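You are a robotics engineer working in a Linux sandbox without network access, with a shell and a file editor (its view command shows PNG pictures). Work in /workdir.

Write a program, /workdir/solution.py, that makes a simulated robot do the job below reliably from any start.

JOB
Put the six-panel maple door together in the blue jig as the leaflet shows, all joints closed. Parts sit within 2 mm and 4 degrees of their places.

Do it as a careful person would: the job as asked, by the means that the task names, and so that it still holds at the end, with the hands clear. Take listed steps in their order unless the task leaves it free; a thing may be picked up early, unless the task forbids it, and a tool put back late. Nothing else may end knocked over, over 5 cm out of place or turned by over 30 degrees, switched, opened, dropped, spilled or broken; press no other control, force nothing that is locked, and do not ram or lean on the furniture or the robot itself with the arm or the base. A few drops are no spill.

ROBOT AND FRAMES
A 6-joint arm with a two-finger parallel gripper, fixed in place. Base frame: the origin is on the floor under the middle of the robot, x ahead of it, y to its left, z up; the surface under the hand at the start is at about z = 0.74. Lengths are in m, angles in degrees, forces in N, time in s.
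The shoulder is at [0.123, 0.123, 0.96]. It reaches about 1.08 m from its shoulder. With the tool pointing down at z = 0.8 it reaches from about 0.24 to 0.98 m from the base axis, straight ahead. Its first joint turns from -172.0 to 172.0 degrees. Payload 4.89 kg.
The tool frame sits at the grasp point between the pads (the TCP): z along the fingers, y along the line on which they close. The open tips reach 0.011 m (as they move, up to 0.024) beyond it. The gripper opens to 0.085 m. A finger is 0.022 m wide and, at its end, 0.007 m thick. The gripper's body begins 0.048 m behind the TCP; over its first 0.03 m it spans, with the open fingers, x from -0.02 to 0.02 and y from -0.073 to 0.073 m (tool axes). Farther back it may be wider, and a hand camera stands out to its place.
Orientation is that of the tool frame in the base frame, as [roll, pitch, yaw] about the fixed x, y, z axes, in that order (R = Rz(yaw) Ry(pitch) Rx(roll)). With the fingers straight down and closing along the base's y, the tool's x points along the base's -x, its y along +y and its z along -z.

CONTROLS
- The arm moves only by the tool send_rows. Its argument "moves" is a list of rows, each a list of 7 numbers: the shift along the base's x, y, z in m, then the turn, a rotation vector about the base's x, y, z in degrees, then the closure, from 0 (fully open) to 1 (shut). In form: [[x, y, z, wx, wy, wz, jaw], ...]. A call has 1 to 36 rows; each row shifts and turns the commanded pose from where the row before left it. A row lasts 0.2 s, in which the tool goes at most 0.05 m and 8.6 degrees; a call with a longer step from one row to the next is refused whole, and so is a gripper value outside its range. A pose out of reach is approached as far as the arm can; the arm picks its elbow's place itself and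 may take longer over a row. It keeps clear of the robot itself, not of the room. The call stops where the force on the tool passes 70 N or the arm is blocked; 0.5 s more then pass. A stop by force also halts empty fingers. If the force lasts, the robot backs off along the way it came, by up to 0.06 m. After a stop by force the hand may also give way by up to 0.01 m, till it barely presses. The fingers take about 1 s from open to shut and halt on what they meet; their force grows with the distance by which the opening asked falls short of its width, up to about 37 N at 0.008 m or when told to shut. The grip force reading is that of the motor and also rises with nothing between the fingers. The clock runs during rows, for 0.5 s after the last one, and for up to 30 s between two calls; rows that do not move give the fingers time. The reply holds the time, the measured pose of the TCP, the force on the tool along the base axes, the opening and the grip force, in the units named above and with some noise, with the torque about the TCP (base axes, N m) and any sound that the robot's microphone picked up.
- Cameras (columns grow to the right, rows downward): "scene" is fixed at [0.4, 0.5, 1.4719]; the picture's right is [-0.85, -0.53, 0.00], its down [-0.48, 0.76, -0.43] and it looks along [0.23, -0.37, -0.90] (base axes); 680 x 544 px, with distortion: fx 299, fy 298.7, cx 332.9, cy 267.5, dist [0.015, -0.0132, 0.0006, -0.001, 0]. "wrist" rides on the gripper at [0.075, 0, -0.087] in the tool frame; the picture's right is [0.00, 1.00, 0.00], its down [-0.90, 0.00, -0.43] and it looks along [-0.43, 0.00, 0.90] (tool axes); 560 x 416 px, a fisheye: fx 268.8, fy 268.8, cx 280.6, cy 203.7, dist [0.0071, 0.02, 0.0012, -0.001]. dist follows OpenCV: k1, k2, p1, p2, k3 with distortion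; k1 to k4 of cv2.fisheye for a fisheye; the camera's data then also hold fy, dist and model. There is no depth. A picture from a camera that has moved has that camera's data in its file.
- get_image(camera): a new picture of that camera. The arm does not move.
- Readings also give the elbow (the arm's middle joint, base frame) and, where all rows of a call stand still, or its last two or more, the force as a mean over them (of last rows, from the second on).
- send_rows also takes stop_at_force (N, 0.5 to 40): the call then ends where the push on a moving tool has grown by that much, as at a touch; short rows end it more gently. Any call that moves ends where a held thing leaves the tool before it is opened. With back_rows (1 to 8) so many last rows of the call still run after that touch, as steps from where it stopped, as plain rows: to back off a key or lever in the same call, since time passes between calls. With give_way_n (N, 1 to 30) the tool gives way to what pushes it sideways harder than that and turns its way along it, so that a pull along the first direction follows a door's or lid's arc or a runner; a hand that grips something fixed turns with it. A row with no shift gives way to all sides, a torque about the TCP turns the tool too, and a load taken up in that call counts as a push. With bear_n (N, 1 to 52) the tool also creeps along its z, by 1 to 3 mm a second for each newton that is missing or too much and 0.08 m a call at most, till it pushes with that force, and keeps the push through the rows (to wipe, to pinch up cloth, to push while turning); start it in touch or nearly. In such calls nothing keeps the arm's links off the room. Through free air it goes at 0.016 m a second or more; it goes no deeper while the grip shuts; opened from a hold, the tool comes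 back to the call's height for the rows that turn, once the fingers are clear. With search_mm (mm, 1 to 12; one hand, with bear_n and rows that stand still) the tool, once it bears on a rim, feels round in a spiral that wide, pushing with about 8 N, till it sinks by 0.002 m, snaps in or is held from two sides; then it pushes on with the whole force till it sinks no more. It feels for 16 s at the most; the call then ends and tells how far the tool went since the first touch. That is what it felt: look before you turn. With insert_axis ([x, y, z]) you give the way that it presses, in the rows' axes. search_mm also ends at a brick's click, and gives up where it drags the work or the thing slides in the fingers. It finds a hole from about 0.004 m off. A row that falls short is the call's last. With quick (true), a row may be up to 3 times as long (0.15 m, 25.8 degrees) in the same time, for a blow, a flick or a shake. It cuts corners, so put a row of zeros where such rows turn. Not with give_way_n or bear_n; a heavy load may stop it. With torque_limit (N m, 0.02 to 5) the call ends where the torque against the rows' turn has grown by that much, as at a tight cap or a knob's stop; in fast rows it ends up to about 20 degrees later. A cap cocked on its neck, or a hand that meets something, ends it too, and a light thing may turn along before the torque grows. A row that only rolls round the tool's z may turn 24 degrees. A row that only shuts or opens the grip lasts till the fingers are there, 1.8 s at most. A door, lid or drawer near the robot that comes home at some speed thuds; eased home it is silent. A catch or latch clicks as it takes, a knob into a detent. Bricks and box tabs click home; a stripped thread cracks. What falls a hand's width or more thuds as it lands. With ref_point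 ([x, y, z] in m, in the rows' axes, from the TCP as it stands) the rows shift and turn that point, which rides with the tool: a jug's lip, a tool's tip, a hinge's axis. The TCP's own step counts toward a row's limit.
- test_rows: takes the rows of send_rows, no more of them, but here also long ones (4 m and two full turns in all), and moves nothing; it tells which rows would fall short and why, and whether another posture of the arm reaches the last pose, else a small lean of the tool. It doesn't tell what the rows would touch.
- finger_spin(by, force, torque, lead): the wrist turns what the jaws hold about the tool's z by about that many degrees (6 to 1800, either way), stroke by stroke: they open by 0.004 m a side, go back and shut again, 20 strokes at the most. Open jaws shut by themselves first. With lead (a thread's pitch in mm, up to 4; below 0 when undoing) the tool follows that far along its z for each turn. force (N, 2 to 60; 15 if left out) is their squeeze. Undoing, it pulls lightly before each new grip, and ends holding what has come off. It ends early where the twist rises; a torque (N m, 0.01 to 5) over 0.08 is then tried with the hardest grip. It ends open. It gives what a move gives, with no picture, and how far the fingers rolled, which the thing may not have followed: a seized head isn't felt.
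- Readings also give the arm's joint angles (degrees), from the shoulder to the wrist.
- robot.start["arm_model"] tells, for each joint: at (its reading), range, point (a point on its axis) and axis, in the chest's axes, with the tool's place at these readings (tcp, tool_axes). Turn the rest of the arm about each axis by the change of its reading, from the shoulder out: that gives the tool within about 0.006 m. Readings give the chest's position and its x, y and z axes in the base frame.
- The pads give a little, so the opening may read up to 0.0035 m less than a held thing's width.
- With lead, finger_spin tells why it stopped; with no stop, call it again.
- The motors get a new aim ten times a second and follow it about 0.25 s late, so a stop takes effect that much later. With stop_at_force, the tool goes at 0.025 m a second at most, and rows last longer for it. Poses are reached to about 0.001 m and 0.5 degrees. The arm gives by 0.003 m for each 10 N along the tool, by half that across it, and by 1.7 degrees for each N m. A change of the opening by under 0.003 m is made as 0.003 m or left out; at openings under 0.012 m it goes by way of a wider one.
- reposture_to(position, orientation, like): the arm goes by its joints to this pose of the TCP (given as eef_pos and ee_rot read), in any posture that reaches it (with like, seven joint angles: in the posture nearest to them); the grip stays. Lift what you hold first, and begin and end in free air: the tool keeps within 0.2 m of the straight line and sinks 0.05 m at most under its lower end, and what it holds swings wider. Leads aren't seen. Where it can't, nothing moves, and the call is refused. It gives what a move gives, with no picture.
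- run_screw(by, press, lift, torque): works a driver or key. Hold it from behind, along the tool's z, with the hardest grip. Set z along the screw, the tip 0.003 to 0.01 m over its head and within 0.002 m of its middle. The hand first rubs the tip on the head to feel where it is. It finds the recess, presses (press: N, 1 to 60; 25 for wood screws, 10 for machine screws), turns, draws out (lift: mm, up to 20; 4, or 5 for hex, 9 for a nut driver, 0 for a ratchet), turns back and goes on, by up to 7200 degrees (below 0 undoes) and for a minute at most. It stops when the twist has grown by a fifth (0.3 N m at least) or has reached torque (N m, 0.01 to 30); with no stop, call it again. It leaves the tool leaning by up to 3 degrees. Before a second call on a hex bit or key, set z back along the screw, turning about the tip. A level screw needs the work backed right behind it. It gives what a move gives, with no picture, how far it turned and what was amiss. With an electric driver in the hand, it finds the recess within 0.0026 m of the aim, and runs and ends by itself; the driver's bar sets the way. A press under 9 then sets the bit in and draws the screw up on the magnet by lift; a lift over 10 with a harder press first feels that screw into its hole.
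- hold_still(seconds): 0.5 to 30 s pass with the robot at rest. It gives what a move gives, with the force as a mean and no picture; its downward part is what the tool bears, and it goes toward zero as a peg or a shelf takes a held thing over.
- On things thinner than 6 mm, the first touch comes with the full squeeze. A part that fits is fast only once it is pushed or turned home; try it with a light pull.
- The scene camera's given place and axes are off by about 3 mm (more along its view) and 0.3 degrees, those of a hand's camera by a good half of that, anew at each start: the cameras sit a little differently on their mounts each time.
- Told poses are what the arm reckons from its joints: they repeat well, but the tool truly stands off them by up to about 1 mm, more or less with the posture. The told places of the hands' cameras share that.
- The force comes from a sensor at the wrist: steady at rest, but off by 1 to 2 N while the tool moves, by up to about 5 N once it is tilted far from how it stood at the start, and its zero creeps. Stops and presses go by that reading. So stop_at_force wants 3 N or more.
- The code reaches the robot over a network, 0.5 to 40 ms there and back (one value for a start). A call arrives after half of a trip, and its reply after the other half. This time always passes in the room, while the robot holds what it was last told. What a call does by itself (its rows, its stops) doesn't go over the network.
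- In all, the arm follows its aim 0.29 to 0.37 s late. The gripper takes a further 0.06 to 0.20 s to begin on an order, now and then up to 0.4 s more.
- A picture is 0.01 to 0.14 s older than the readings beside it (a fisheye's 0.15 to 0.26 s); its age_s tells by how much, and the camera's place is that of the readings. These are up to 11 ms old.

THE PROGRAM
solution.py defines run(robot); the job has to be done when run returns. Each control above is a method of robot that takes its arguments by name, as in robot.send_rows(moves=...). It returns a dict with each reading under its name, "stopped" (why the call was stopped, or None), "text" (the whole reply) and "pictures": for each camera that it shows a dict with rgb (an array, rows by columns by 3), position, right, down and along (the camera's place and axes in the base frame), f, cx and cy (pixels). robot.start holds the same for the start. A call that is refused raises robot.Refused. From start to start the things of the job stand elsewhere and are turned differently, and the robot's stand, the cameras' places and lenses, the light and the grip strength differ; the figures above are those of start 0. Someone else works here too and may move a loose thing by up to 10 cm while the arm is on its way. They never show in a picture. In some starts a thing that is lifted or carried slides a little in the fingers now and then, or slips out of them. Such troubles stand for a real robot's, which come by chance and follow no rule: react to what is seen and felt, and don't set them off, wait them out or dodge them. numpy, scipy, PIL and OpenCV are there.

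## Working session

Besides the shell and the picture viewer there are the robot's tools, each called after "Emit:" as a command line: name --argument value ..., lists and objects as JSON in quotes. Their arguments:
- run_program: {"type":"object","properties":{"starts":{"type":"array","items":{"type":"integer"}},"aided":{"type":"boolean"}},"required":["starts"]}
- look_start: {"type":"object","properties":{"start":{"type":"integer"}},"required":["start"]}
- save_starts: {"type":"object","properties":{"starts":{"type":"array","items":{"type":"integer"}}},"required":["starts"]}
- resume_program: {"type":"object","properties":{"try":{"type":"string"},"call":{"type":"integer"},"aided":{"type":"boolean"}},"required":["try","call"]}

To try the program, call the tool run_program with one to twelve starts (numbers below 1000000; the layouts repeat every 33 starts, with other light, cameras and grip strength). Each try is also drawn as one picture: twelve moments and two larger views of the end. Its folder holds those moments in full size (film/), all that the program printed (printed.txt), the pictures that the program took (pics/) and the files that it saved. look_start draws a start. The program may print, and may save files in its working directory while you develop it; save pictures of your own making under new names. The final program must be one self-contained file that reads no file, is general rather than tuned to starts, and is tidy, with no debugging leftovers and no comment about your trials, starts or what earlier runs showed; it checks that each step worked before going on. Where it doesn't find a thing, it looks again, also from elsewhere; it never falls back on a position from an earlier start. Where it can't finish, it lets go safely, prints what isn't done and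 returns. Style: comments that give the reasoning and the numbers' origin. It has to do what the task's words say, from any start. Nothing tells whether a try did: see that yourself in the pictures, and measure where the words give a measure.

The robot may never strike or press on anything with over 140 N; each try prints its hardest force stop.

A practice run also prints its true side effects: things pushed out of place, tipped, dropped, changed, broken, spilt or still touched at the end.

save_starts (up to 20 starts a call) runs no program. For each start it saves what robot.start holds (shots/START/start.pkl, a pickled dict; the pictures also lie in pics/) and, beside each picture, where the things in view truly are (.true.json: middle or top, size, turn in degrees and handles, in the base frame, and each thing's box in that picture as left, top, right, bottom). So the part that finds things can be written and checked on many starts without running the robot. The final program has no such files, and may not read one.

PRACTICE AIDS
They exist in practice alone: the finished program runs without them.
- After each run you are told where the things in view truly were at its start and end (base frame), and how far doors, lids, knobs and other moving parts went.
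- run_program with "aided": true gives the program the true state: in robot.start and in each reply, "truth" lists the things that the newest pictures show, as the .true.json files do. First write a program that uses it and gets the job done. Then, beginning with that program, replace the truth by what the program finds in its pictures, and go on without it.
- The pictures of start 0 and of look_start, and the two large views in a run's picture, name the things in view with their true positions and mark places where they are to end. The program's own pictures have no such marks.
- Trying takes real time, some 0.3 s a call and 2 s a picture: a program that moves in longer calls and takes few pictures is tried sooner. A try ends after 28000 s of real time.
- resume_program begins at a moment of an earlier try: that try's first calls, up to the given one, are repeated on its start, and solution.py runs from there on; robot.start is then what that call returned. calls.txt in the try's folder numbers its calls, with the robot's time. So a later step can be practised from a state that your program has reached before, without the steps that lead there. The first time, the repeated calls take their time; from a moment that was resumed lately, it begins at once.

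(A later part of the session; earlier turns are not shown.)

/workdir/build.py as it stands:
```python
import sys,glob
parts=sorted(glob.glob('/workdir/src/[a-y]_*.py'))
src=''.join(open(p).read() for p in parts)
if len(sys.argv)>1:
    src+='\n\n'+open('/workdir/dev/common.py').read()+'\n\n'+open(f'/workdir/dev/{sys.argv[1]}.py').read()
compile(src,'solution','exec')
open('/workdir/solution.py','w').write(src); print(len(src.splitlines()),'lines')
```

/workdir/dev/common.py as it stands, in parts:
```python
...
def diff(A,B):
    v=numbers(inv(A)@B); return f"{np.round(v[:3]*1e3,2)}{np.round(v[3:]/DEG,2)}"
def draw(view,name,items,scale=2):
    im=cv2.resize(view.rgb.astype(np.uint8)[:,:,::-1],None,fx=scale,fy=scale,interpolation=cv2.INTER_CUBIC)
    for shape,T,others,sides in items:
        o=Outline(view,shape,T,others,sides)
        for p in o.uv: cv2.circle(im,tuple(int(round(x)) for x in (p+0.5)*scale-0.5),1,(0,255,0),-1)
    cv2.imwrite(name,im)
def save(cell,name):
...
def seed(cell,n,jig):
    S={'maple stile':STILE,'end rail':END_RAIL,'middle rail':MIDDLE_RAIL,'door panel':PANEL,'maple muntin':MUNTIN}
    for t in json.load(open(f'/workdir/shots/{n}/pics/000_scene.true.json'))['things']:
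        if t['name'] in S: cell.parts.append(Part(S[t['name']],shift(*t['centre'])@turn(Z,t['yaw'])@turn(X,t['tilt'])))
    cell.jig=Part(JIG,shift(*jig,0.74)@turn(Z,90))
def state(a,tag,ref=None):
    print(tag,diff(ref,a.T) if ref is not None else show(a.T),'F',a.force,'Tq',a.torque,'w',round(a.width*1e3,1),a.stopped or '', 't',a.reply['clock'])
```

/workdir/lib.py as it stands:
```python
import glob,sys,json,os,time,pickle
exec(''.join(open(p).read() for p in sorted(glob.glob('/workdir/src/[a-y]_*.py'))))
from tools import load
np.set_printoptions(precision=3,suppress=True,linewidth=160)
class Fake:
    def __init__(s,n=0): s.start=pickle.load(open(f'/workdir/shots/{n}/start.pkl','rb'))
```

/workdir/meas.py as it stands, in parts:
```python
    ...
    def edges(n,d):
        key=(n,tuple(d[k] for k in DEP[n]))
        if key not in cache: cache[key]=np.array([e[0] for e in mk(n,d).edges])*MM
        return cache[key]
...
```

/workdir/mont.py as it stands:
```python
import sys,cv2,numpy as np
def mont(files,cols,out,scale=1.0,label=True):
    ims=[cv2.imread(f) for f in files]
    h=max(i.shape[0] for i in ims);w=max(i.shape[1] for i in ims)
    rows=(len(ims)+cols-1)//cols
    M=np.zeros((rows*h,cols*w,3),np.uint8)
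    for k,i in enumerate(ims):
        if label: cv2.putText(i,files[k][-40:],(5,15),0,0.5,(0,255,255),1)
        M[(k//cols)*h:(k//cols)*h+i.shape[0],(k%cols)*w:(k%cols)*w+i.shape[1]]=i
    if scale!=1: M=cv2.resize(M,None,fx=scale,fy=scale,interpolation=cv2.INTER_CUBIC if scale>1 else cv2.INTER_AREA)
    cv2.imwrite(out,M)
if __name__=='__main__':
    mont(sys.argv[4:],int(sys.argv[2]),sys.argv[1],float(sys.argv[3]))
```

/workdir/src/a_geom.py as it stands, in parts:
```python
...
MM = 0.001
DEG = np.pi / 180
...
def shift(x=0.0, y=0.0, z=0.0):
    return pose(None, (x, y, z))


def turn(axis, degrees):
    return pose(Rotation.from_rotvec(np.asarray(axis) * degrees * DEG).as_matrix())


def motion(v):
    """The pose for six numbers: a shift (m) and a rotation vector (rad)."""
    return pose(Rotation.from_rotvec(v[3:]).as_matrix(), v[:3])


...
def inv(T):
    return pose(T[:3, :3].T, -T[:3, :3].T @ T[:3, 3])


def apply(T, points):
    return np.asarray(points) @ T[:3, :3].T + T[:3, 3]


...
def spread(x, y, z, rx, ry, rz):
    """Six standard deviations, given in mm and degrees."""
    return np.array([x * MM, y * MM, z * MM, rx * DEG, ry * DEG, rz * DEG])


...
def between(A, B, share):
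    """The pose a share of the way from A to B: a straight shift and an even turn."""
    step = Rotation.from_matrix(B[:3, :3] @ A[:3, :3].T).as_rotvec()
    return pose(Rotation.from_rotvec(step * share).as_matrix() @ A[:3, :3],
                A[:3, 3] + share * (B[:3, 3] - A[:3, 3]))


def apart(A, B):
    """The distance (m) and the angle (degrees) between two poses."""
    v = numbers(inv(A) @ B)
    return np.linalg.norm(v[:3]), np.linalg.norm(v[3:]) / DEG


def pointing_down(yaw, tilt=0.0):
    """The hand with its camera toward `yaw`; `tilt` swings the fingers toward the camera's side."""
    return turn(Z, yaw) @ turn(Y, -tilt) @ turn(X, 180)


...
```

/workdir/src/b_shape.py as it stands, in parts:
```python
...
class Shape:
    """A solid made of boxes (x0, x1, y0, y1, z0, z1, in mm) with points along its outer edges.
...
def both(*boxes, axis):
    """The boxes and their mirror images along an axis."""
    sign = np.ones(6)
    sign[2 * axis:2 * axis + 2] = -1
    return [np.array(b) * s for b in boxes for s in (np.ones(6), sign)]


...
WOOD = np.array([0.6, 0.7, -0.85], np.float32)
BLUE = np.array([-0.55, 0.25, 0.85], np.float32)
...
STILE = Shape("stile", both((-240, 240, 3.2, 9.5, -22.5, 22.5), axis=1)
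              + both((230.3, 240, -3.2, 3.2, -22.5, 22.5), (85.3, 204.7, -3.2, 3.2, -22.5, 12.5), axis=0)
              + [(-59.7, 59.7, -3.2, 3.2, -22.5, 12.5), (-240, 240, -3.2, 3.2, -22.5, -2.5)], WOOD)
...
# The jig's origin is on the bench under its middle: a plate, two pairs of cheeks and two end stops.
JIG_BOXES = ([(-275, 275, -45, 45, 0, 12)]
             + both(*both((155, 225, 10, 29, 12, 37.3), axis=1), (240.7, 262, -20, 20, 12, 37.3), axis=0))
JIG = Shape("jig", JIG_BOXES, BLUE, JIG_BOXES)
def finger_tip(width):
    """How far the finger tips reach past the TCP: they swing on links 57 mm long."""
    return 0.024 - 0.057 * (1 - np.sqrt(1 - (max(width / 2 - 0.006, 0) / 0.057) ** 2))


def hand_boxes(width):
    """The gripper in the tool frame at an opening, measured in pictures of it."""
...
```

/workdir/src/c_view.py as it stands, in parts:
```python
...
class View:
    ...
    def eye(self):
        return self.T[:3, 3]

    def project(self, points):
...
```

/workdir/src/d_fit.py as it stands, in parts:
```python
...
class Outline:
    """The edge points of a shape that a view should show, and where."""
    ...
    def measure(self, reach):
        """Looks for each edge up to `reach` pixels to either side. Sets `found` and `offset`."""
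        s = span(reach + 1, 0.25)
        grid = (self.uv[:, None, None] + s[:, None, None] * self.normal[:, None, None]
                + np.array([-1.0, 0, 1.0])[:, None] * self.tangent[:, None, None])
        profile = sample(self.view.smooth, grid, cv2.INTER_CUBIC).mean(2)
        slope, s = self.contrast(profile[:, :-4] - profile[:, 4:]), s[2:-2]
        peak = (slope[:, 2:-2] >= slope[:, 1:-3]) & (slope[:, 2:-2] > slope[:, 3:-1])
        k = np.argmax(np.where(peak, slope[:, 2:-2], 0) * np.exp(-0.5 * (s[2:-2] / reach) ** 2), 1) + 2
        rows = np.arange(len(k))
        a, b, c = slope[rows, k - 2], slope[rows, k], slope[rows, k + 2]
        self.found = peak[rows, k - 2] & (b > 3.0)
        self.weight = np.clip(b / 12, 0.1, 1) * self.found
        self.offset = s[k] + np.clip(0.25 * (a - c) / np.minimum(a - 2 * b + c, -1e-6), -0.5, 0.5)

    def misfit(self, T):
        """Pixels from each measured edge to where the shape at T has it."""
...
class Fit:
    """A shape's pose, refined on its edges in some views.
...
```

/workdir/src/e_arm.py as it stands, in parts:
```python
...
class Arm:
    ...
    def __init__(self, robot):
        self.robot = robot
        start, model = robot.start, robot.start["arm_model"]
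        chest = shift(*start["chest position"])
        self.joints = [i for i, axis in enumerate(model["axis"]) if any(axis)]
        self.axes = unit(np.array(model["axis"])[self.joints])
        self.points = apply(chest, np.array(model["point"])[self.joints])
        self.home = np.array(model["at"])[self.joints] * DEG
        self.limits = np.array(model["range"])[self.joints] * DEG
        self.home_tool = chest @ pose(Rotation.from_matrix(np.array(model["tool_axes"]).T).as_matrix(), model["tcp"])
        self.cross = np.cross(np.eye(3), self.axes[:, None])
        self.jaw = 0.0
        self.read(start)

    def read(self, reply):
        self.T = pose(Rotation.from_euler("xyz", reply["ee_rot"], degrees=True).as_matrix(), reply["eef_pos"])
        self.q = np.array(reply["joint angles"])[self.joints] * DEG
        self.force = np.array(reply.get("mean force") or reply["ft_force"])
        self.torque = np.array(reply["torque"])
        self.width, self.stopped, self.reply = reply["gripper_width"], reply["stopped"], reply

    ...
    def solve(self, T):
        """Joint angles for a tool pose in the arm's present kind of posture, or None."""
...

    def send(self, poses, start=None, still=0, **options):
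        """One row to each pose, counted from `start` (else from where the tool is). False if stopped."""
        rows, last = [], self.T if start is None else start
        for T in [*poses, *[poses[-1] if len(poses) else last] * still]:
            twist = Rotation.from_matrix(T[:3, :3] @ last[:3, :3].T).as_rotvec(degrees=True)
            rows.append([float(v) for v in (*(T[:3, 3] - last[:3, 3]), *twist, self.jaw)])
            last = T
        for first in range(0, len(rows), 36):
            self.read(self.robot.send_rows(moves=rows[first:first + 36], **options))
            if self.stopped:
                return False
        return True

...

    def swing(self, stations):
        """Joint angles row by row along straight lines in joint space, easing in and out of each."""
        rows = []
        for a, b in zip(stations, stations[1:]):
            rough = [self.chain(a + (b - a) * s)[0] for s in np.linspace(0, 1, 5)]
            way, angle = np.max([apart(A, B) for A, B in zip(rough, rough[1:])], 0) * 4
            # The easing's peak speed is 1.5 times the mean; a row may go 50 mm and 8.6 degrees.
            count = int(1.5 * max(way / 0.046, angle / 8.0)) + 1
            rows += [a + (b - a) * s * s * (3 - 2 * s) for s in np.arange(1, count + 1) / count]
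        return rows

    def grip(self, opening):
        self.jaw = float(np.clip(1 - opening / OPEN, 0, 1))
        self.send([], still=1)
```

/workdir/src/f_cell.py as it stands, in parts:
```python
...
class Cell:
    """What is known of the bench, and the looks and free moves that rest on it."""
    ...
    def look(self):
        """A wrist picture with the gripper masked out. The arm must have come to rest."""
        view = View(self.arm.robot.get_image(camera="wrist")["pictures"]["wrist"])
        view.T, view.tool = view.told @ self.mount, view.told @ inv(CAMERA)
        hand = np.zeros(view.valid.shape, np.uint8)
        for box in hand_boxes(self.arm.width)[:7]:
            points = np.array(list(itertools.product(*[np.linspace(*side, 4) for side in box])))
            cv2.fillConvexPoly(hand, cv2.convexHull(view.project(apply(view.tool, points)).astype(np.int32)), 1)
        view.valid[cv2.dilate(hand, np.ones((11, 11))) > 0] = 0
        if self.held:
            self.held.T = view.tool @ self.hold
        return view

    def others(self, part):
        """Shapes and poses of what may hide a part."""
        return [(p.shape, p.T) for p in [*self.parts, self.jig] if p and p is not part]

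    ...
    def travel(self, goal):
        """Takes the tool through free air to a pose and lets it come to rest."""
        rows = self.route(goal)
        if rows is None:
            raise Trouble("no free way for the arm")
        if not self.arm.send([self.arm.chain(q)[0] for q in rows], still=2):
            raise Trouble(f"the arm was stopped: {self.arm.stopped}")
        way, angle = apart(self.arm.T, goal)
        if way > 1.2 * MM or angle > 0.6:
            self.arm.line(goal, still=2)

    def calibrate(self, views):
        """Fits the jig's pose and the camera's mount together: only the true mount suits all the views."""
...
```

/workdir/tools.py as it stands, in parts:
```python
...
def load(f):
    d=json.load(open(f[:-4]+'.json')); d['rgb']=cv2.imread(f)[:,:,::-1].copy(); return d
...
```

View /workdir/view/m0.png

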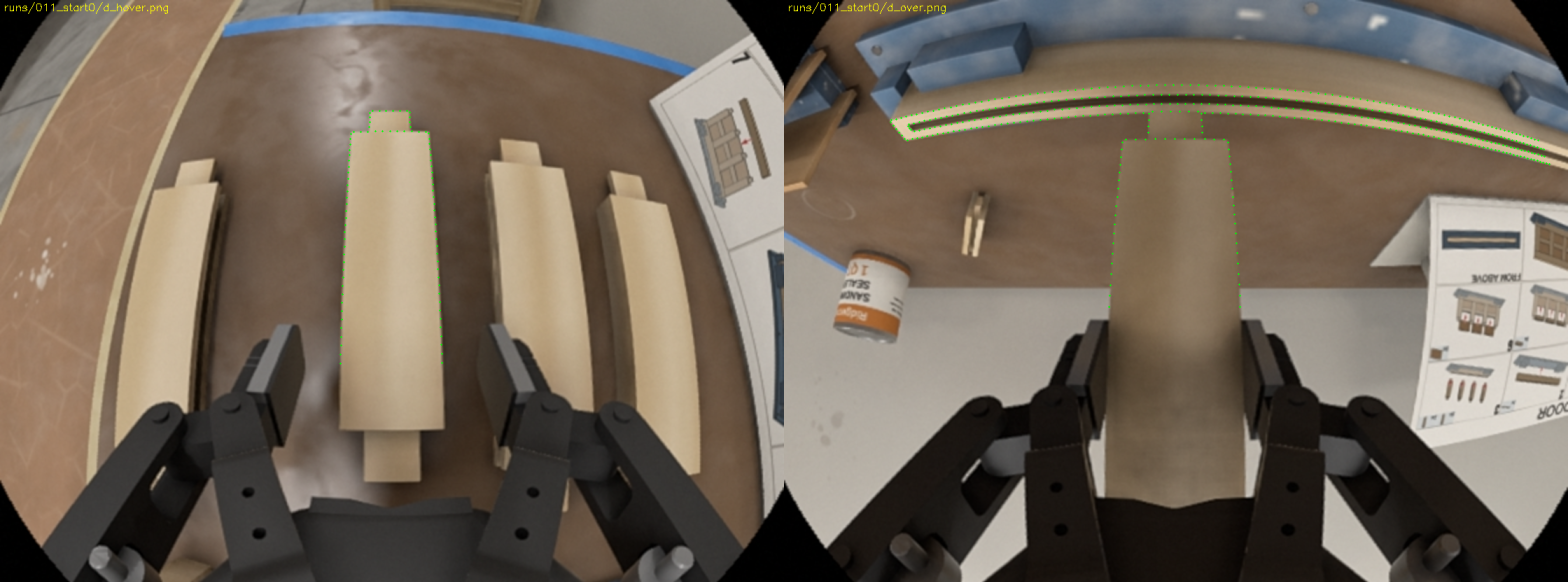

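Emit:
resume_program --try "011_start0" --call 42 --aided true

```text
start 0: the program ran to its end; ended at 130 s after 44 calls; force stops 0; side effects: frame rail is still touched; picture: runs/012_start0/film.png
truly, at the start (base frame, m): maple stile middle [0.65, 0.19, 0.762], turned -87.0 degrees; maple stile middle [0.52, 0.194, 0.762], turned -92.0 degrees; end rail middle [0.508, 0.56, 0.749], turned 3.0 degrees; middle rail middle [0.626, 0.596, 0.749], turned 2.0 degrees; middle rail middle [0.702, 0.578, 0.749], turned 0.0 degrees; end rail middle [0.774, 0.563, 0.749], turned -2.0 degrees; door panel middle [0.533, -0.215, 0.79], turned -90.0 degrees; door panel middle [0.573, -0.215, 0.79], turned -90.0 degrees; door panel middle [0.613, -0.215, 0.79], turned -90.0 degrees; door panel middle [0.653, -0.216, 0.79], turned -90.0 degrees; door panel middle [0.693, -0.216, 0.79], turned -90.0 degrees; door panel middle [0.733, -0.216, 0.79], turned -90.0 degrees; maple muntin middle [0.937, -0.146, 0.755], turned -32.0 degrees; maple muntin middle [0.589, -0.344, 0.755], turned 2.0 degrees; maple muntin middle [0.761, -0.356, 0.755], turned 37.0 degrees; panel holder middle [0.633, -0.216, 0.752], turned -90.0 degrees
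truly, at the end (base frame, m): maple stile middle [0.74, 0.149, 0.774], turned -90.0 degrees; maple stile middle [0.52, 0.194, 0.762], turned -92.0 degrees; end rail middle [0.508, 0.56, 0.749], turned 3.0 degrees; middle rail middle [0.737, 0.087, 0.906], turned 90.0 degrees; middle rail middle [0.702, 0.578, 0.749], turned 0.0 degrees; end rail middle [0.774, 0.563, 0.749], turned -2.0 degrees; door panel middle [0.693, -0.216, 0.79], turned -90.0 degrees; door panel middle [0.733, -0.216, 0.79], turned -90.0 degrees; maple muntin middle [0.937, -0.146, 0.755], turned -32.0 degrees; maple muntin middle [0.761, -0.356, 0.755], turned 37.0 degrees; panel holder middle [0.633, -0.216, 0.752], turned -90.0 degrees
0 3 22 [ 0.23  3.58 22.9 ][ 0.03 -0.2  -0.05] [ 0.36 -0.55  2.24] [0.14 0.14 0.09]
0 3 20 [ 0.36  3.44 22.86][-0.17 -0.2   0.05] [-0.16 -0.25  7.27] [0.11 0.15 0.07]
0 3 18 [ 0.38  3.41 23.01][-0.37 -0.13 -0.03] [-0.29 -0.16 11.14] [0.1  0.09 0.09]
0 3 16 [ 0.38  3.43 22.98][-0.27 -0.13 -0.03] [-1.23 -1.58 13.96] [0.09 0.2  0.07]
   inhand [ 0.05  0.23 -0.03][-0.23  0.04  0.01] 0.88
0 4 22 [-0.27  4.58 23.  ][ 0.03 -0.2  -0.05] [-0.09 -0.46  1.34] [0.1  0.07 0.04]
0 4 20 [-0.32  4.44 22.95][-0.17 -0.13 -0.03] [-0.6  -0.16  6.84] [0.08 0.09 0.05]
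0 4 18 [-0.22  4.34 22.95][-0.17 -0.13 -0.03] [-1.67 -0.87 10.72] [0.08 0.22 0.04]
0 4 16 [ 0.08  4.09 22.94][-0.47 -0.13 -0.03] [-1.58 -0.47 14.82] [0.08 0.11 0.06]
   inhand [ 0.04  0.14 -0.18][-0.22  0.01 -0.05] 0.88
0 -4 22 [-0.06 -3.61 21.98][ 0.13 -0.2  -0.05] [-0.05 -0.69 -0.07] [0.15 0.13 0.09]
0 -4 20 [ 0.22 -3.09 19.46][ 0.23 -0.27  0.02] [-0.56 -0.55  0.2 ] [0.14 0.18 0.05]
0 -4 18 [-0.05 -3.19 17.95][ 0.23 -0.2  -0.05] [-0.29 -0.24 -0.3 ] [0.11 0.2  0.04]
0 -4 16 [ 0.03 -3.   15.65][ 0.23 -0.27  0.02] [-0.4  -0.49 -0.1 ] [0.12 0.22 0.06]
   inhand [ 0.01 -0.17  0.04][ 0.39  0.   -0.13] 0.94
0 7 24 [ 0.23  7.5  24.17][ 0.13 -0.2  -0.05] [-0.22 -0.63 -1.05] [0.14 0.01 0.07]
0 7 22 [ 0.23  7.48 22.9 ][ 0.03 -0.2  -0.05] [ 0.05 -0.31  1.88] [0.1  0.03 0.05]
0 7 20 [ 0.08  7.34 22.85][-0.17 -0.13 -0.03] [-0.37 -0.01  6.5 ] [0.07 0.05 0.03]
0 7 18 [ 0.08  7.21 22.91][-0.37 -0.13 -0.03] [-0.72  0.08 10.56] [ 0.07 -0.01  0.06]
   inhand [-0.12 -0.66  0.51][ 1.33 -0.02 -0.96] 0.82
2 0 12 [ 1.98 -1.09 22.9 ][-0.97 -0.13 -0.03] [-1.45  0.28 21.59] [0.06 0.05 0.03]
   inhand [-0.02  0.28 -0.11][ 0.62  0.02 -0.19] 0.94
3 0 12 [ 3.66 -1.07 22.77][-0.87 -0.2   0.05] [-1.89  1.11 20.97] [ 0.19 -0.01  0.13]
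   inhand [-0.09  0.72 -0.05][ 1.02 -0.01 -0.09] 0.91
-4 0 12 [-3.92 -1.2  22.79][-0.97 -0.13 -0.03] [-1.47  0.64 21.16] [ 0.12 -0.03  0.04]
   inhand [-0.01  0.45  0.06][ 2.33  0.03 -0.07] 0.94
8 0 14 [ 8.66 -0.12 22.69][-0.57 -0.2   0.05] [-1.57 -0.54 16.9 ] [0.13 0.12 0.06]
   inhand [-0.    0.41  0.37][ 2.87  0.04 -0.1 ] 0.98
```

```bash
cd /workdir; ls runs/010_start0/pics | grep wrist.png; cat > t_cal.py <<'E'
from lib import *
src=open('dev/common.py').read(); exec(src)
class R:
    def __init__(s,files): s.files=list(files); s.start=Fake().start
    def get_image(s,camera): return {'pictures':{'wrist':load(s.files.pop(0))}}
F=sorted(glob.glob('runs/010_start0/pics/*wrist.png'))[1:6]
c=Cell(R(F)); seed(c,0,(0.74,0.15)); D=c.jig.T
V=[c.look() for f in F]
c.calibrate(V); print('mount',diff(np.eye(4),c.mount),'jig',diff(D,c.jig.T))
for i,v in enumerate(V):
    o=Outline(v,JIG,c.jig.T,c.others(c.jig),within=0.33); o.measure(3)
    draw(v,f'view/c{i}.png',[(JIG,c.jig.T,c.others(c.jig),False)])
    key=[tuple(np.round(np.delete(p,d)*1e3,1))+('xyz'[d],) for p,d in zip(o.points,o.direction)]
    print(i,' | '.join(f"{k[2]}({k[0]:.0f},{k[1]:.0f}) {np.median(o.offset[m]):.2f}" for k in sorted(set(key)) for m in [np.array([x==k for x in key])&o.found] if m.sum()>3))
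E
python3 t_cal.py; python3 mont.py view/m0.png 2 0.7 view/c[0-3].png
```

```text
000_wrist.png
002_wrist.png
005_wrist.png
008_wrist.png
011_wrist.png
013_wrist.png
017_wrist.png
024_wrist.png
026_wrist.png
mount [ 0.6  -0.85 -2.22][-0.45  0.17  0.11] jig [-0.21  0.45 -1.63][ 0.07  0.12 -0.03]
0 y(-275,12) -0.02 | y(-262,37) 0.42 | y(-241,37) -0.31 | y(-225,37) 0.20 | y(-155,37) 0.16 | x(-45,12) -0.07 | x(-29,37) -0.19 | x(-20,37) 0.03 | x(-10,37) -0.31 | x(10,37) -0.04 | x(20,37) 0.19 | x(29,37) 0.11 | x(45,12) -0.13
1 y(-275,12) 0.21 | y(-262,37) 1.12 | y(-241,37) -0.93 | y(-225,37) 0.83 | y(-155,37) 0.25 | x(-45,12) -0.19 | x(-29,37) 0.21 | x(-20,37) 0.16 | x(-10,37) -0.04 | x(10,37) 0.21 | x(20,37) 0.37 | x(29,37) 0.22 | x(45,12) -0.17
2 y(-275,12) -0.02 | y(-262,37) 0.46 | y(-241,37) -0.25 | y(-225,37) -0.01 | y(-155,37) 0.34 | x(-45,12) -0.15 | x(-29,37) 0.00 | x(-20,37) -0.22 | x(-10,37) -0.29 | x(10,37) -0.09 | x(20,37) 0.06 | x(29,37) 0.18 | x(45,12) -0.27
3 y(-275,12) -1.51 | y(-262,37) 0.05 | y(-241,37) -0.08 | y(-225,37) -0.08 | y(-155,37) 0.52 | x(-45,12) -0.09 | x(-29,37) 0.95 | x(-20,37) 0.81 | x(-10,37) -0.53 | x(10,37) 0.68 | x(20,37) -0.34 | x(29,37) -0.24 | x(45,12) 0.10
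4 x(-45,12) -0.09 | x(-29,37) 0.20 | x(-20,37) 0.07 | x(-10,37) -0.45 | x(10,37) -0.24 | x(20,37) 0.31 | x(29,37) 0.18 | x(45,12) -0.06 | y(155,37) -0.31 | y(225,37) 1.05 | y(241,37) -1.46 | y(262,37) 1.70 | y(275,12) 1.03
```

View /workdir/view/m0.png

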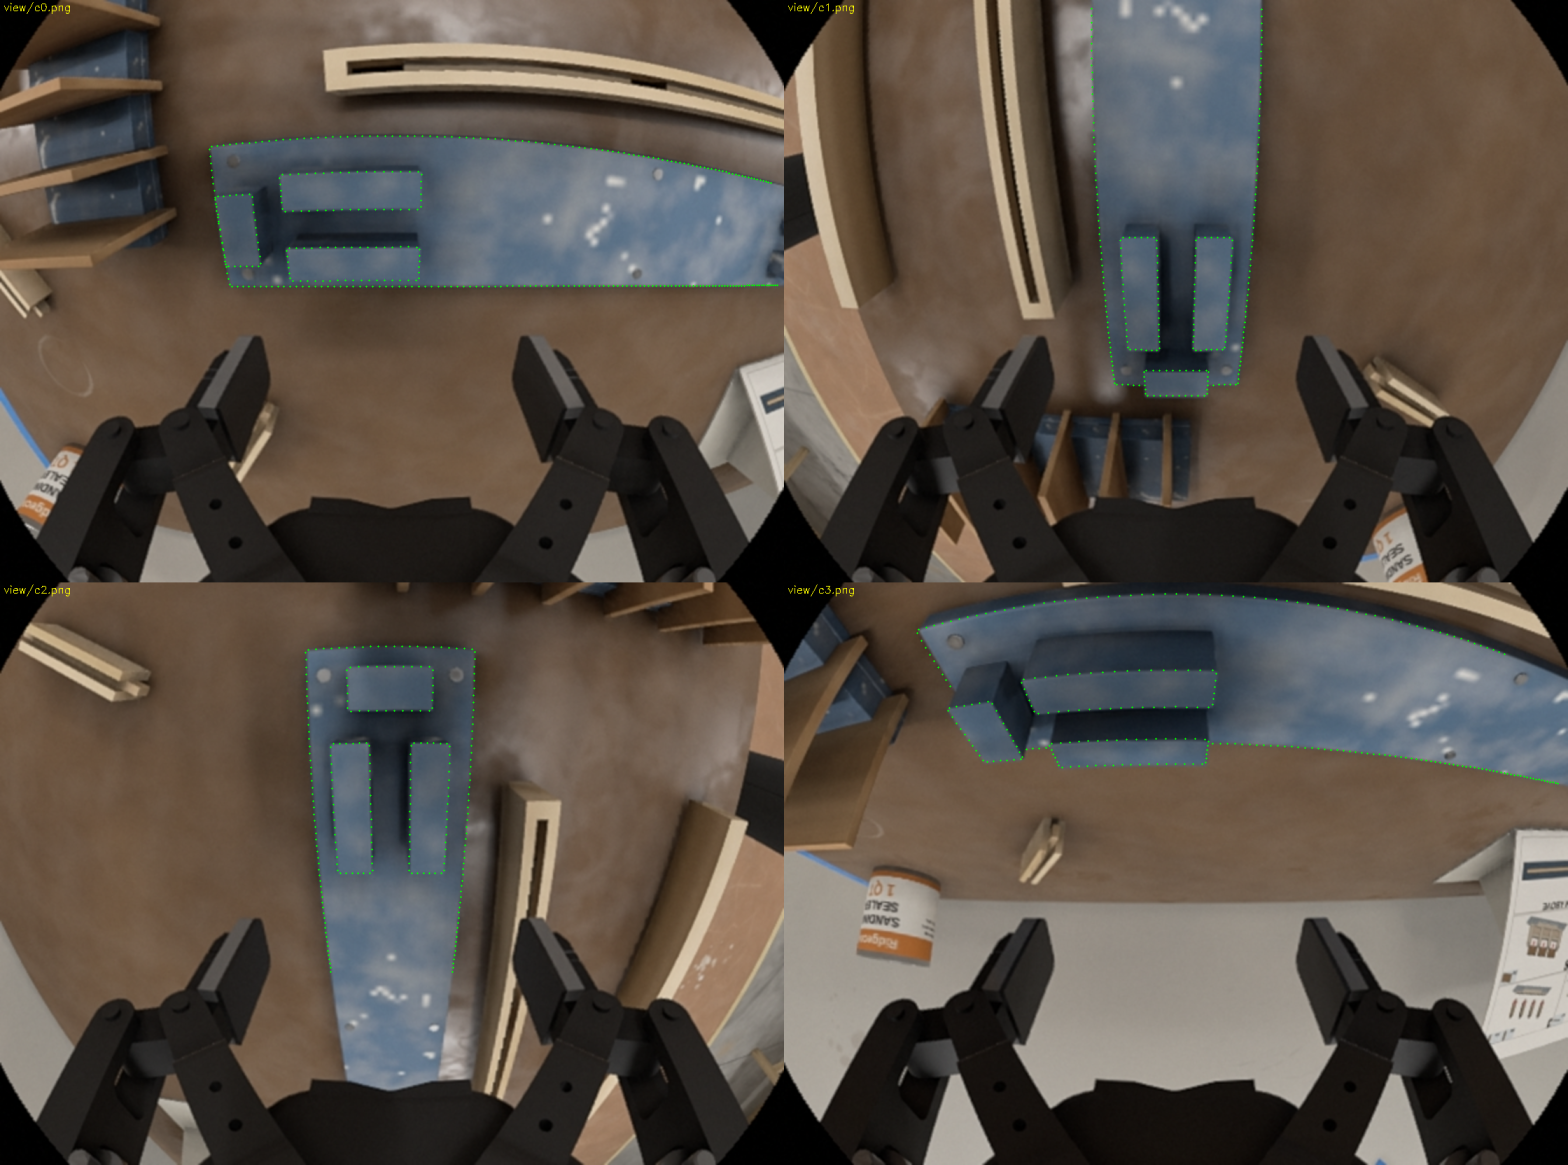

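```bash
cd /workdir; cat > ba.py <<'E'
# offline bundle adjustment of the dimensions: groups = [(files, [(kind, pose, mask of views)])]
from lib import *
exec(open('dev/common.py').read())
def mk(name,d):
    if name=='jig':
        b=[(-d['pl'],d['pl'],-d['pw'],d['pw'],0,d['pt'])]+both(*both((d['c0'],d['c1'],d['s'],d['co'],d['pt'],d['ch']),axis=1),(d['e0'],d['e1'],-d['ew'],d['ew'],d['pt'],d['ch']),axis=0)
    if name=='stile':
        L,t,h,g=d['L'],d['t'],d['h'],d['g']
        b=both((-L,L,g,t,0,h),axis=1)+both((d['m3'],L,-g,g,0,h),(d['m1'],d['m2'],-g,g,0,d['gd']),axis=0)+[(-d['m0'],d['m0'],-g,g,0,d['gd']),(-L,L,-g,g,0,20)]
    return Shape(name,b,BLUE if name=='jig' else WOOD)
D0=dict(pl=275,pw=45,pt=12,c0=155,c1=225,s=10,co=29,ch=37.3,e0=240.7,e1=262,ew=20,L=240,t=9.5,h=45,g=3.2,m3=230.3,m2=204.7,m1=85.3,m0=59.7,gd=35)
keys=list(D0); DEP={'jig':keys[:11],'stile':keys[11:]}
class R:
    def __init__(s,files): s.files=list(files); s.start=Fake().start
    def get_image(s,camera): return {'pictures':{'wrist':load(s.files.pop(0))}}
F=['runs/003_start0/pics/%03d_wrist.png'%n for n in (17,20,23,25,28,30,32,35,40,43)]+sorted(glob.glob('runs/004_start0/pics/*wrist.png'))[1:]+sorted(glob.glob('runs/010_start0/pics/*wrist.png'))[1:7]
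c=Cell(R(F)); V=[c.look() for f in F]
parts=[('jig',[0.7395,0.1495,90]),('stile',[0.65,0.1905,93])]
SV=float(sys.argv[1])
x0=np.r_[np.zeros(6),[D0[k] for k in keys],np.zeros(3*len(parts)),np.zeros(6*len(V)),0,0]
def unpack(x):
    m=motion(np.r_[x[:3]*MM,x[3:6]*DEG]); d=dict(zip(keys,x[6:6+len(keys)])); o=6+len(keys)
    Ts=[shift(p[0]+x[o+3*i]*MM,p[1]+x[o+3*i+1]*MM,0.74+x[-1]*MM)@turn(Z,p[2]+x[o+3*i+2]) for i,(n,p) in enumerate(parts)]; o+=3*len(parts)
    for i,v in enumerate(V): v.T=v.told@m@motion(np.r_[x[o+6*i:o+6*i+3]*MM,x[o+6*i+3:o+6*i+6]*DEG])
    return d,Ts
x=x0.copy(); cache={}
def shp(n,d):
    key=(n,tuple(d[k] for k in DEP[n]))
    if key not in cache: cache[key]=mk(n,d)
    return cache[key]
for rad in (5,4,3,2,1.5,1.5):
    d,Ts=unpack(x); obs=[]
    for vi,v in enumerate(V):
        for pi,(n,_) in enumerate(parts):
            s=shp(n,d); o=Outline(v,s,Ts[pi],[(shp(parts[1-pi][0],d),Ts[1-pi])],within=0.27)
            if len(o.uv)<5: continue
            o.measure(rad); g=o.found
            idx=np.array([np.argmin(np.abs(s.points-p).sum(1)) for p in o.points])[g]; ed=s.edge[idx]
            if not len(ed): continue
            E=np.array([s.edges[j][0] for j in ed]); fr=np.linalg.norm(s.points[idx]/MM-E[:,0],axis=1)/np.linalg.norm(E[:,1]-E[:,0],axis=1)
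            obs.append((vi,pi,ed,fr,(o.uv+o.offset[:,None]*o.normal)[g],o.normal[g],o.weight[g]))
    def res(x,raw=False):
        d,Ts=unpack(x); out=[]; EE={n:np.array([e[0] for e in shp(n,d).edges])*MM for n in DEP}
        for vi,pi,ed,fr,uv,nn,w in obs:
            E=EE[parts[pi][0]][ed]; P=apply(Ts[pi],E[:,0]+fr[:,None]*(E[:,1]-E[:,0]))
            out.append((((V[vi].project(P)-uv)*nn).sum(1)+x[-2])*np.sqrt(w))
        if raw: return out
        o=6+len(keys)+3*len(parts)
        return np.r_[np.concatenate(out)/0.5,x[:3]/2,x[3:6]/.25,(x[6:6+len(keys)]-x0[6:6+len(keys)])/np.array([0.02 if k in('L','t','h') else 3 for k in keys]),(x[o:-2].reshape(-1,6)/[SV,SV,SV,SV/8,SV/8,SV/8]).ravel(),x[-1]/1,x[-2]/.2]
    for j in range(2):
        r=res(x); J=np.stack([(res(x+1e-3*e)-r)/1e-3 for e in np.eye(len(x))],1)
        n=sum(len(o[2]) for o in obs); w=np.ones(len(r)); w[:n]=1/(1+(r[:n]*0.5/(0.3*rad))**2)**2
        H=J.T@(J*w[:,None]); x=x-np.linalg.solve(H,J.T@(w*r))
sg=np.sqrt(np.diag(np.linalg.inv(H)))
print('mount',x[:6],sg[:6]); print({k:f'{v:.2f}±{s:.2f}' for k,v,s in zip(keys,x[6:],sg[6:])}); o=6+len(keys); print(x[o:o+6],'bench',x[-1],'bias',x[-2],'med',np.median(np.abs(r[:n]))*.5)
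for i,v in enumerate(V):
    k=sum(len(ob[2]) for ob in obs if ob[0]==i)
    if k: print(F[i][5:8],F[i][-13:-10],k,np.round(v.eye,2),np.round(v.T[:3,:3]@x[o+6+6*i:][:3],2),np.round(v.T[:3,:3]@x[o+9+6*i:][:3],2))
E
python3 ba.py 0.4
```

```text
mount [ 0.49  1.05 -1.69 -0.02  0.2   0.11] [0.12 0.19 0.27 0.02 0.02 0.02]
{'pl': '274.67±0.06', 'pw': '44.52±0.03', 'pt': '11.08±0.06', 'c0': '155.32±0.06', 'c1': '224.80±0.05', 's': '10.11±0.02', 'co': '28.73±0.03', 'ch': '37.41±0.05', 'e0': '240.90±0.06', 'e1': '261.80±0.07', 'ew': '19.72±0.04', 'L': '240.00±0.02', 't': '9.48±0.01', 'h': '45.00±0.02', 'g': '3.27±0.02', 'm3': '230.31±0.06', 'm2': '204.75±0.09', 'm1': '85.26±0.10', 'm0': '59.70±0.11', 'gd': '34.86±0.12'}
[ 0.16  0.62 -0.   -0.58  0.17  0.1 ] bench -0.017429868717416645 bias 0.20809861006823271 med 0.09359749963058162
003 020 114 [0.63 0.56 0.89] [-0.06 -0.06  0.34] [-0.01  0.02  0.02]
003 023 390 [0.61 0.38 0.91] [-0.04  0.55  0.03] [ 0.03 -0.03  0.  ]
003 025 533 [0.61 0.26 0.91] [0.06 0.17 0.02] [0.05 0.01 0.  ]
003 028 559 [0.61 0.12 0.91] [-0.04  0.09 -0.21] [ 0.06 -0.03 -0.01]
003 030 398 [0.61 0.   0.91] [0.01 0.3  0.04] [ 0.04 -0.03 -0.01]
003 032 293 [0.72 0.   0.91] [-0.06 -0.12  0.68] [ 0.01 -0.    0.01]
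003 035 283 [0.7  0.36 0.91] [-0.03 -0.3   0.12] [-0.06 -0.   -0.05]
004 037 305 [0.72 0.   0.95] [-0.14  0.08 -0.09] [-0.   -0.   -0.02]
004 040 283 [0.72 0.17 0.99] [ 0.05 -0.17 -0.14] [-0.04 -0.01 -0.01]
004 042 342 [0.7  0.36 0.95] [-0.07  0.07  0.27] [-0.01  0.01 -0.01]
004 045 416 [0.74 0.38 0.95] [ 0.06 -0.08 -0.11] [ 0.02  0.01 -0.01]
004 047 292 [0.74 0.17 0.95] [-0.14  0.02  0.07] [0.01 0.01 0.06]
004 049 374 [0.74 0.02 0.97] [-0.04 -0.12  0.1 ] [ 0.   -0.02  0.03]
004 052 445 [0.63 0.   0.97] [ 0.12 -0.03  0.05] [-0.   -0.01 -0.  ]
004 054 336 [ 0.74 -0.02  0.95] [ 0.01 -0.06 -0.21] [ 0.01 -0.02  0.04]
004 057 335 [0.74 0.18 0.95] [-0.01  0.05 -0.25] [ 0.02 -0.01  0.02]
004 059 347 [0.74 0.35 0.95] [ 0.16  0.02 -0.3 ] [0.03 0.   0.02]
004 062 370 [0.61 0.38 0.9 ] [ 0.04 -0.02  0.02] [ 0.05  0.01 -0.04]
004 064 454 [0.61 0.   0.9 ] [ 0.12 -0.05 -0.09] [-0.02  0.03 -0.03]
004 067 353 [0.56 0.   0.82] [-0.2   0.13  0.12] [0.01 0.03 0.  ]
004 069 295 [0.56 0.38 0.82] [-0.02 -0.08 -0.12] [-0.01  0.    0.01]
004 073 34 [0.63 0.46 0.89] [ 0.1  -0.02 -0.11] [-0.01 -0.01 -0.03]
004 084 108 [0.49 0.55 0.84] [-0.01  0.05  0.12] [-0.01  0.01  0.01]
004 087 140 [0.57 0.5  0.89] [-0.02 -0.1   0.03] [ 0.    0.02 -0.01]
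010 002 506 [ 0.68 -0.02  0.96] [-0.06  0.04  0.04] [-0.01 -0.01  0.01]
010 005 394 [0.74 0.05 0.96] [ 0.07 -0.05 -0.18] [ 0.02 -0.01  0.03]
010 008 304 [ 0.74 -0.1   0.96] [ 0.16 -0.05 -0.13] [ 0.01 -0.01  0.01]
010 011 246 [ 0.62 -0.02  0.88] [ 0.04 -0.09 -0.1 ] [ 0.03 -0.01 -0.01]
010 013 584 [0.68 0.32 0.96] [-0.05  0.02  0.24] [-0.02 -0.   -0.03]
010 017 363 [0.65 0.26 0.94] [ 0.01 -0.22 -0.25] [0.   0.02 0.01]
```

```bash
cd /workdir; python3 - <<'E'
p='/workdir/src/b_shape.py'; s=open(p).read()
s=s.replace('''JIG_BOXES = ([(-275, 275, -45, 45, 0, 12)]
             + both(*both((155, 225, 10, 29, 12, 37.3), axis=1), (240.7, 262, -20, 20, 12, 37.3), axis=0))''','''# The figures are those of its bevelled edges as they show in pictures.
JIG_BOXES = ([(-274.7, 274.7, -44.5, 44.5, 0, 11.1)]
             + both(*both((155.3, 224.8, 10.1, 28.7, 11.1, 37.4), axis=1), (240.9, 261.8, -19.7, 19.7, 11.1, 37.4), axis=0))''')
s+='''

def hand_outline(width):
    """Sets of points (tool frame) whose hulls cover the gripper in the wrist camera's picture."""
    w, tip = max(width, 0.0) / 2 / MM, finger_tip(width) / MM
    pad = [(11, w, tip), (11, w + 8, tip), (11, w, tip - 38), (8, w + 15, tip - 8), (8, w + 24, tip - 40)]
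    inner = [(19.5, w + 2, tip - 43), (19.5, w + 10, tip - 35), (19.5, w + 20, tip - 40), (19.5, 6, -85), (19.5, 24, -85)]
    outer = [(10, w + 10, tip - 45), (10, w + 28, tip - 27), (10, w + 38, tip - 35), (10, 62 + w / 3, -78), (10, 30, -90)]
    palm = [(18, 0, -53), (18, 25, -53), (18, 45, -62), (30, 45, -90), (30, 0, -90)]
    sets = []
    for corners, side in itertools.product((pad, inner, outer, palm), (-1, 1)):
        points = np.vstack([np.array(corners) * [x, side, 1] for x in (-1, 1)]) * MM
        sets.append(np.vstack([(points[:, None] * t + points * (1 - t)).reshape(-1, 3) for t in (0.25, 0.5)]))
    return sets
'''
open(p,'w').write(s)
p='/workdir/src/f_cell.py'; s=open(p).read()
s=s.replace('''        for box in hand_boxes(self.arm.width)[:7]:
            points = np.array(list(itertools.product(*[np.linspace(*side, 4) for side in box])))
''','''        for points in hand_outline(self.arm.width):
''').replace("np.ones((11, 11))","np.ones((9, 9))")
open(p,'w').write(s)
p='/workdir/src/d_fit.py'; s=open(p).read()
s=s.replace('''        self.offset = s[k] + np.clip(0.25 * (a - c) / np.minimum(a - 2 * b + c, -1e-6), -0.5, 0.5)
''','''        self.offset = s[k] + np.clip(0.25 * (a - c) / np.minimum(a - 2 * b + c, -1e-6), -0.5, 0.5)
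        self.offset -= 0.2 * self.lit       # blur makes a bright face look that much larger
''')
open(p,'w').write(s)
E
cat > t_mask.py <<'E'
from lib import *
class R:
    def __init__(s,files): s.files=list(files); s.start=Fake().start
    def get_image(s,camera): return {'pictures':{'wrist':load(s.files.pop(0))}}
L=[('runs/010_start0/pics/008_wrist.png',0.0853),('runs/010_start0/pics/017_wrist.png',0.042),('runs/010_start0/pics/026_wrist.png',0.0188),(sorted(glob.glob('runs/011_start0/pics/*wrist.png'))[-1],0.0448)]
c=Cell(R([l[0] for l in L]))
for i,(f,w) in enumerate(L):
    c.arm.width=w; v=c.look(); im=v.rgb[:,:,::-1].astype(np.uint8).copy(); im=cv2.convertScaleAbs(im,alpha=1.5)
    cv2.drawContours(im,cv2.findContours(v.valid,cv2.RETR_LIST,cv2.CHAIN_APPROX_NONE)[0],-1,(0,255,0),1); cv2.imwrite(f'view/c{i}.png',im)
E
python3 t_mask.py; python3 mont.py view/m0.png 2 1.2 view/c[0-3].png; sed -i '/^for i,v/,$d' t_cal.py; python3 t_cal.py
```

```text
mount [ 0.51  0.8  -1.64][-0.05  0.19  0.1 ] jig [ 0.12  0.45 -0.23][ 0.02  0.05 -0.01]
```

View /workdir/view/m0.png

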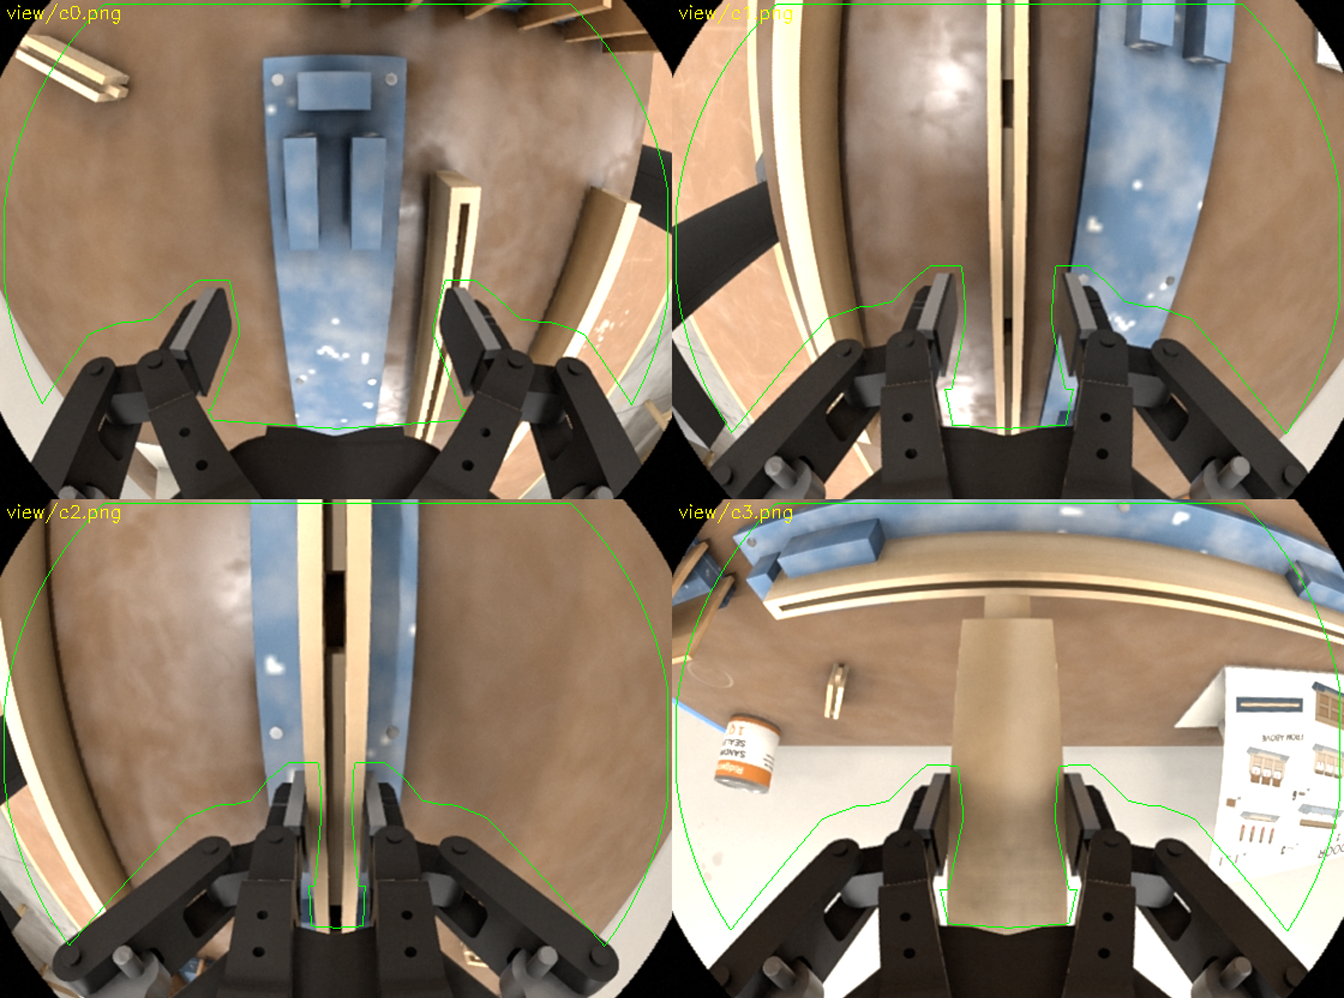

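```bash
cd /workdir; python3 - <<'E'
p='/workdir/src/e_arm.py'; s=open(p).read()
old=s[s.index("    def send(self"):s.index("    def swing(self")]
new='''    def send(self, poses, still=0, **options):
        """One row to each pose, then rows at rest. False if the robot stopped the move."""
        rows = []
        for T in [*poses, *[poses[-1] if poses else self.aim] * still]:
            twist = Rotation.from_matrix(T[:3, :3] @ self.aim[:3, :3].T).as_rotvec(degrees=True)
            rows.append([float(v) for v in (*(T[:3, 3] - self.aim[:3, 3]), *twist, self.jaw)])
            self.aim = T
        for first in range(0, len(rows), 36):
            self.read(self.robot.send_rows(moves=rows[first:first + 36], **options))
            if self.stopped:
                self.aim = self.T
                return False
        return True

    def steps(self, start, goal, step):
        """Poses along the straight way, at most `step` apart (turns: as if on a lever of 0.15 m)."""
        way, angle = apart(start, goal)
        count = int(max(way / step, angle / min(6.0, step * 400)) + 0.999) or 1
        return [between(start, goal, (i + 1) / count) for i in range(count)]

    def line(self, goal, step=0.03, **options):
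        return self.send(self.steps(self.aim, goal, step), **options)

    def settle(self):
        """In free air, takes out what the robot's running sum of the rows has drifted from ours."""
        way, angle = apart(self.T, self.aim)
        # Poses are reached on a grid of about 1 mm and half a degree; less than that is no drift.
        if way > 0.95 * MM or angle > 0.5:
            goal, self.aim = self.aim, self.T
            self.line(goal, still=2)

'''
s=s.replace(old,new).replace("        self.read(start)\n","        self.read(start)\n        self.aim = self.T           # the pose that the rows so far add up to\n")
open(p,'w').write(s)
p='/workdir/src/f_cell.py'; s=open(p).read()
s=s.replace('''        way, angle = apart(self.arm.T, goal)
        if way > 1.2 * MM or angle > 0.6:
            self.arm.line(goal, still=2)
''','''        self.arm.settle()
''')
open(p,'w').write(s)
E
cat > dev/e1.py <<'E'
def run(robot):
    c=Cell(robot); a=c.arm; seed(c,0,(0.74,0.15))
    D=c.jig.T; views=[]
    for x,y,z,yaw,tilt in ((-170,-20,130,90,0),(-170,0,130,0,0),(-170,0,130,180,0),(-170,0,130,90,-45),(170,-20,130,90,0)):
        c.travel(D@shift(x*MM,y*MM,z*MM)@pointing_down(yaw,tilt)); views.append(c.look()); print('res',diff(a.aim,a.T))
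    t=time.time(); c.calibrate(views); print('mount',diff(np.eye(4),c.mount),'jig',diff(D,c.jig.T),time.time()-t)
    D=c.jig.T
    p=c.parts[0]
    if p.T[:3,0]@D[:3,0]<0: p.T=p.T@turn(Z,180)
    a.grip(0.042)
    G=shift(0,0,0.0225-0.022+0.022)@pointing_down(0)
    c.travel(p.T@shift(0,0,0.07)@G); v=c.look()
    f=Fit([v],STILE,p.T,spread(3,3,.5,.05,.05,1),c.others(p),reach=5); print('stile',diff(p.T,f.T),f.support,f.count,f.sigma*1e3); p.T=f.T
    a.line(p.T@shift(0,0,0.03)@G); a.line(p.T@G,step=0.005,stop_at_force=8,still=1); state(a,'at',p.T@G)
    a.grip(0); state(a,'shut',p.T@G)
    c.held,c.hold=p,inv(a.T)@p.T
    a.line(shift(0,0,0.06)@a.aim,step=0.015,still=2); state(a,'lifted')
    home=D@shift(0,0,0.0345)
    c.travel(home@shift(0,0,0.045)@inv(c.hold))
    def both_():
        v=c.look(); f=Fit([v],STILE,p.T,spread(2,2,2,.3,2,1),c.others(p),reach=5); print('   inhand',diff(p.T,f.T),round(f.support,2),'rel',diff(home,f.T))
        return v,f
    v,f=both_(); c.hold=inv(v.tool)@f.T
    save(c,'s1')
    for dz in (28,26,24,22,20,18,16,14,12,10,8,6,4,2,0,-2,-4):
        goal=home@shift(0,0,dz*MM)@inv(c.hold)
        a.line(goal,step=0.004,still=2); print(dz,diff(home,a.T@c.hold),a.force,a.torque,a.width)
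        if a.force[2]>12: break
    both_()
    a.grip(0.04); c.held=None; p.T=home; state(a,'open'); both_()
    a.line(shift(0,0,0.06)@a.aim,still=2); both_()
E
python3 build.py e1
```

```text
756 lines
```

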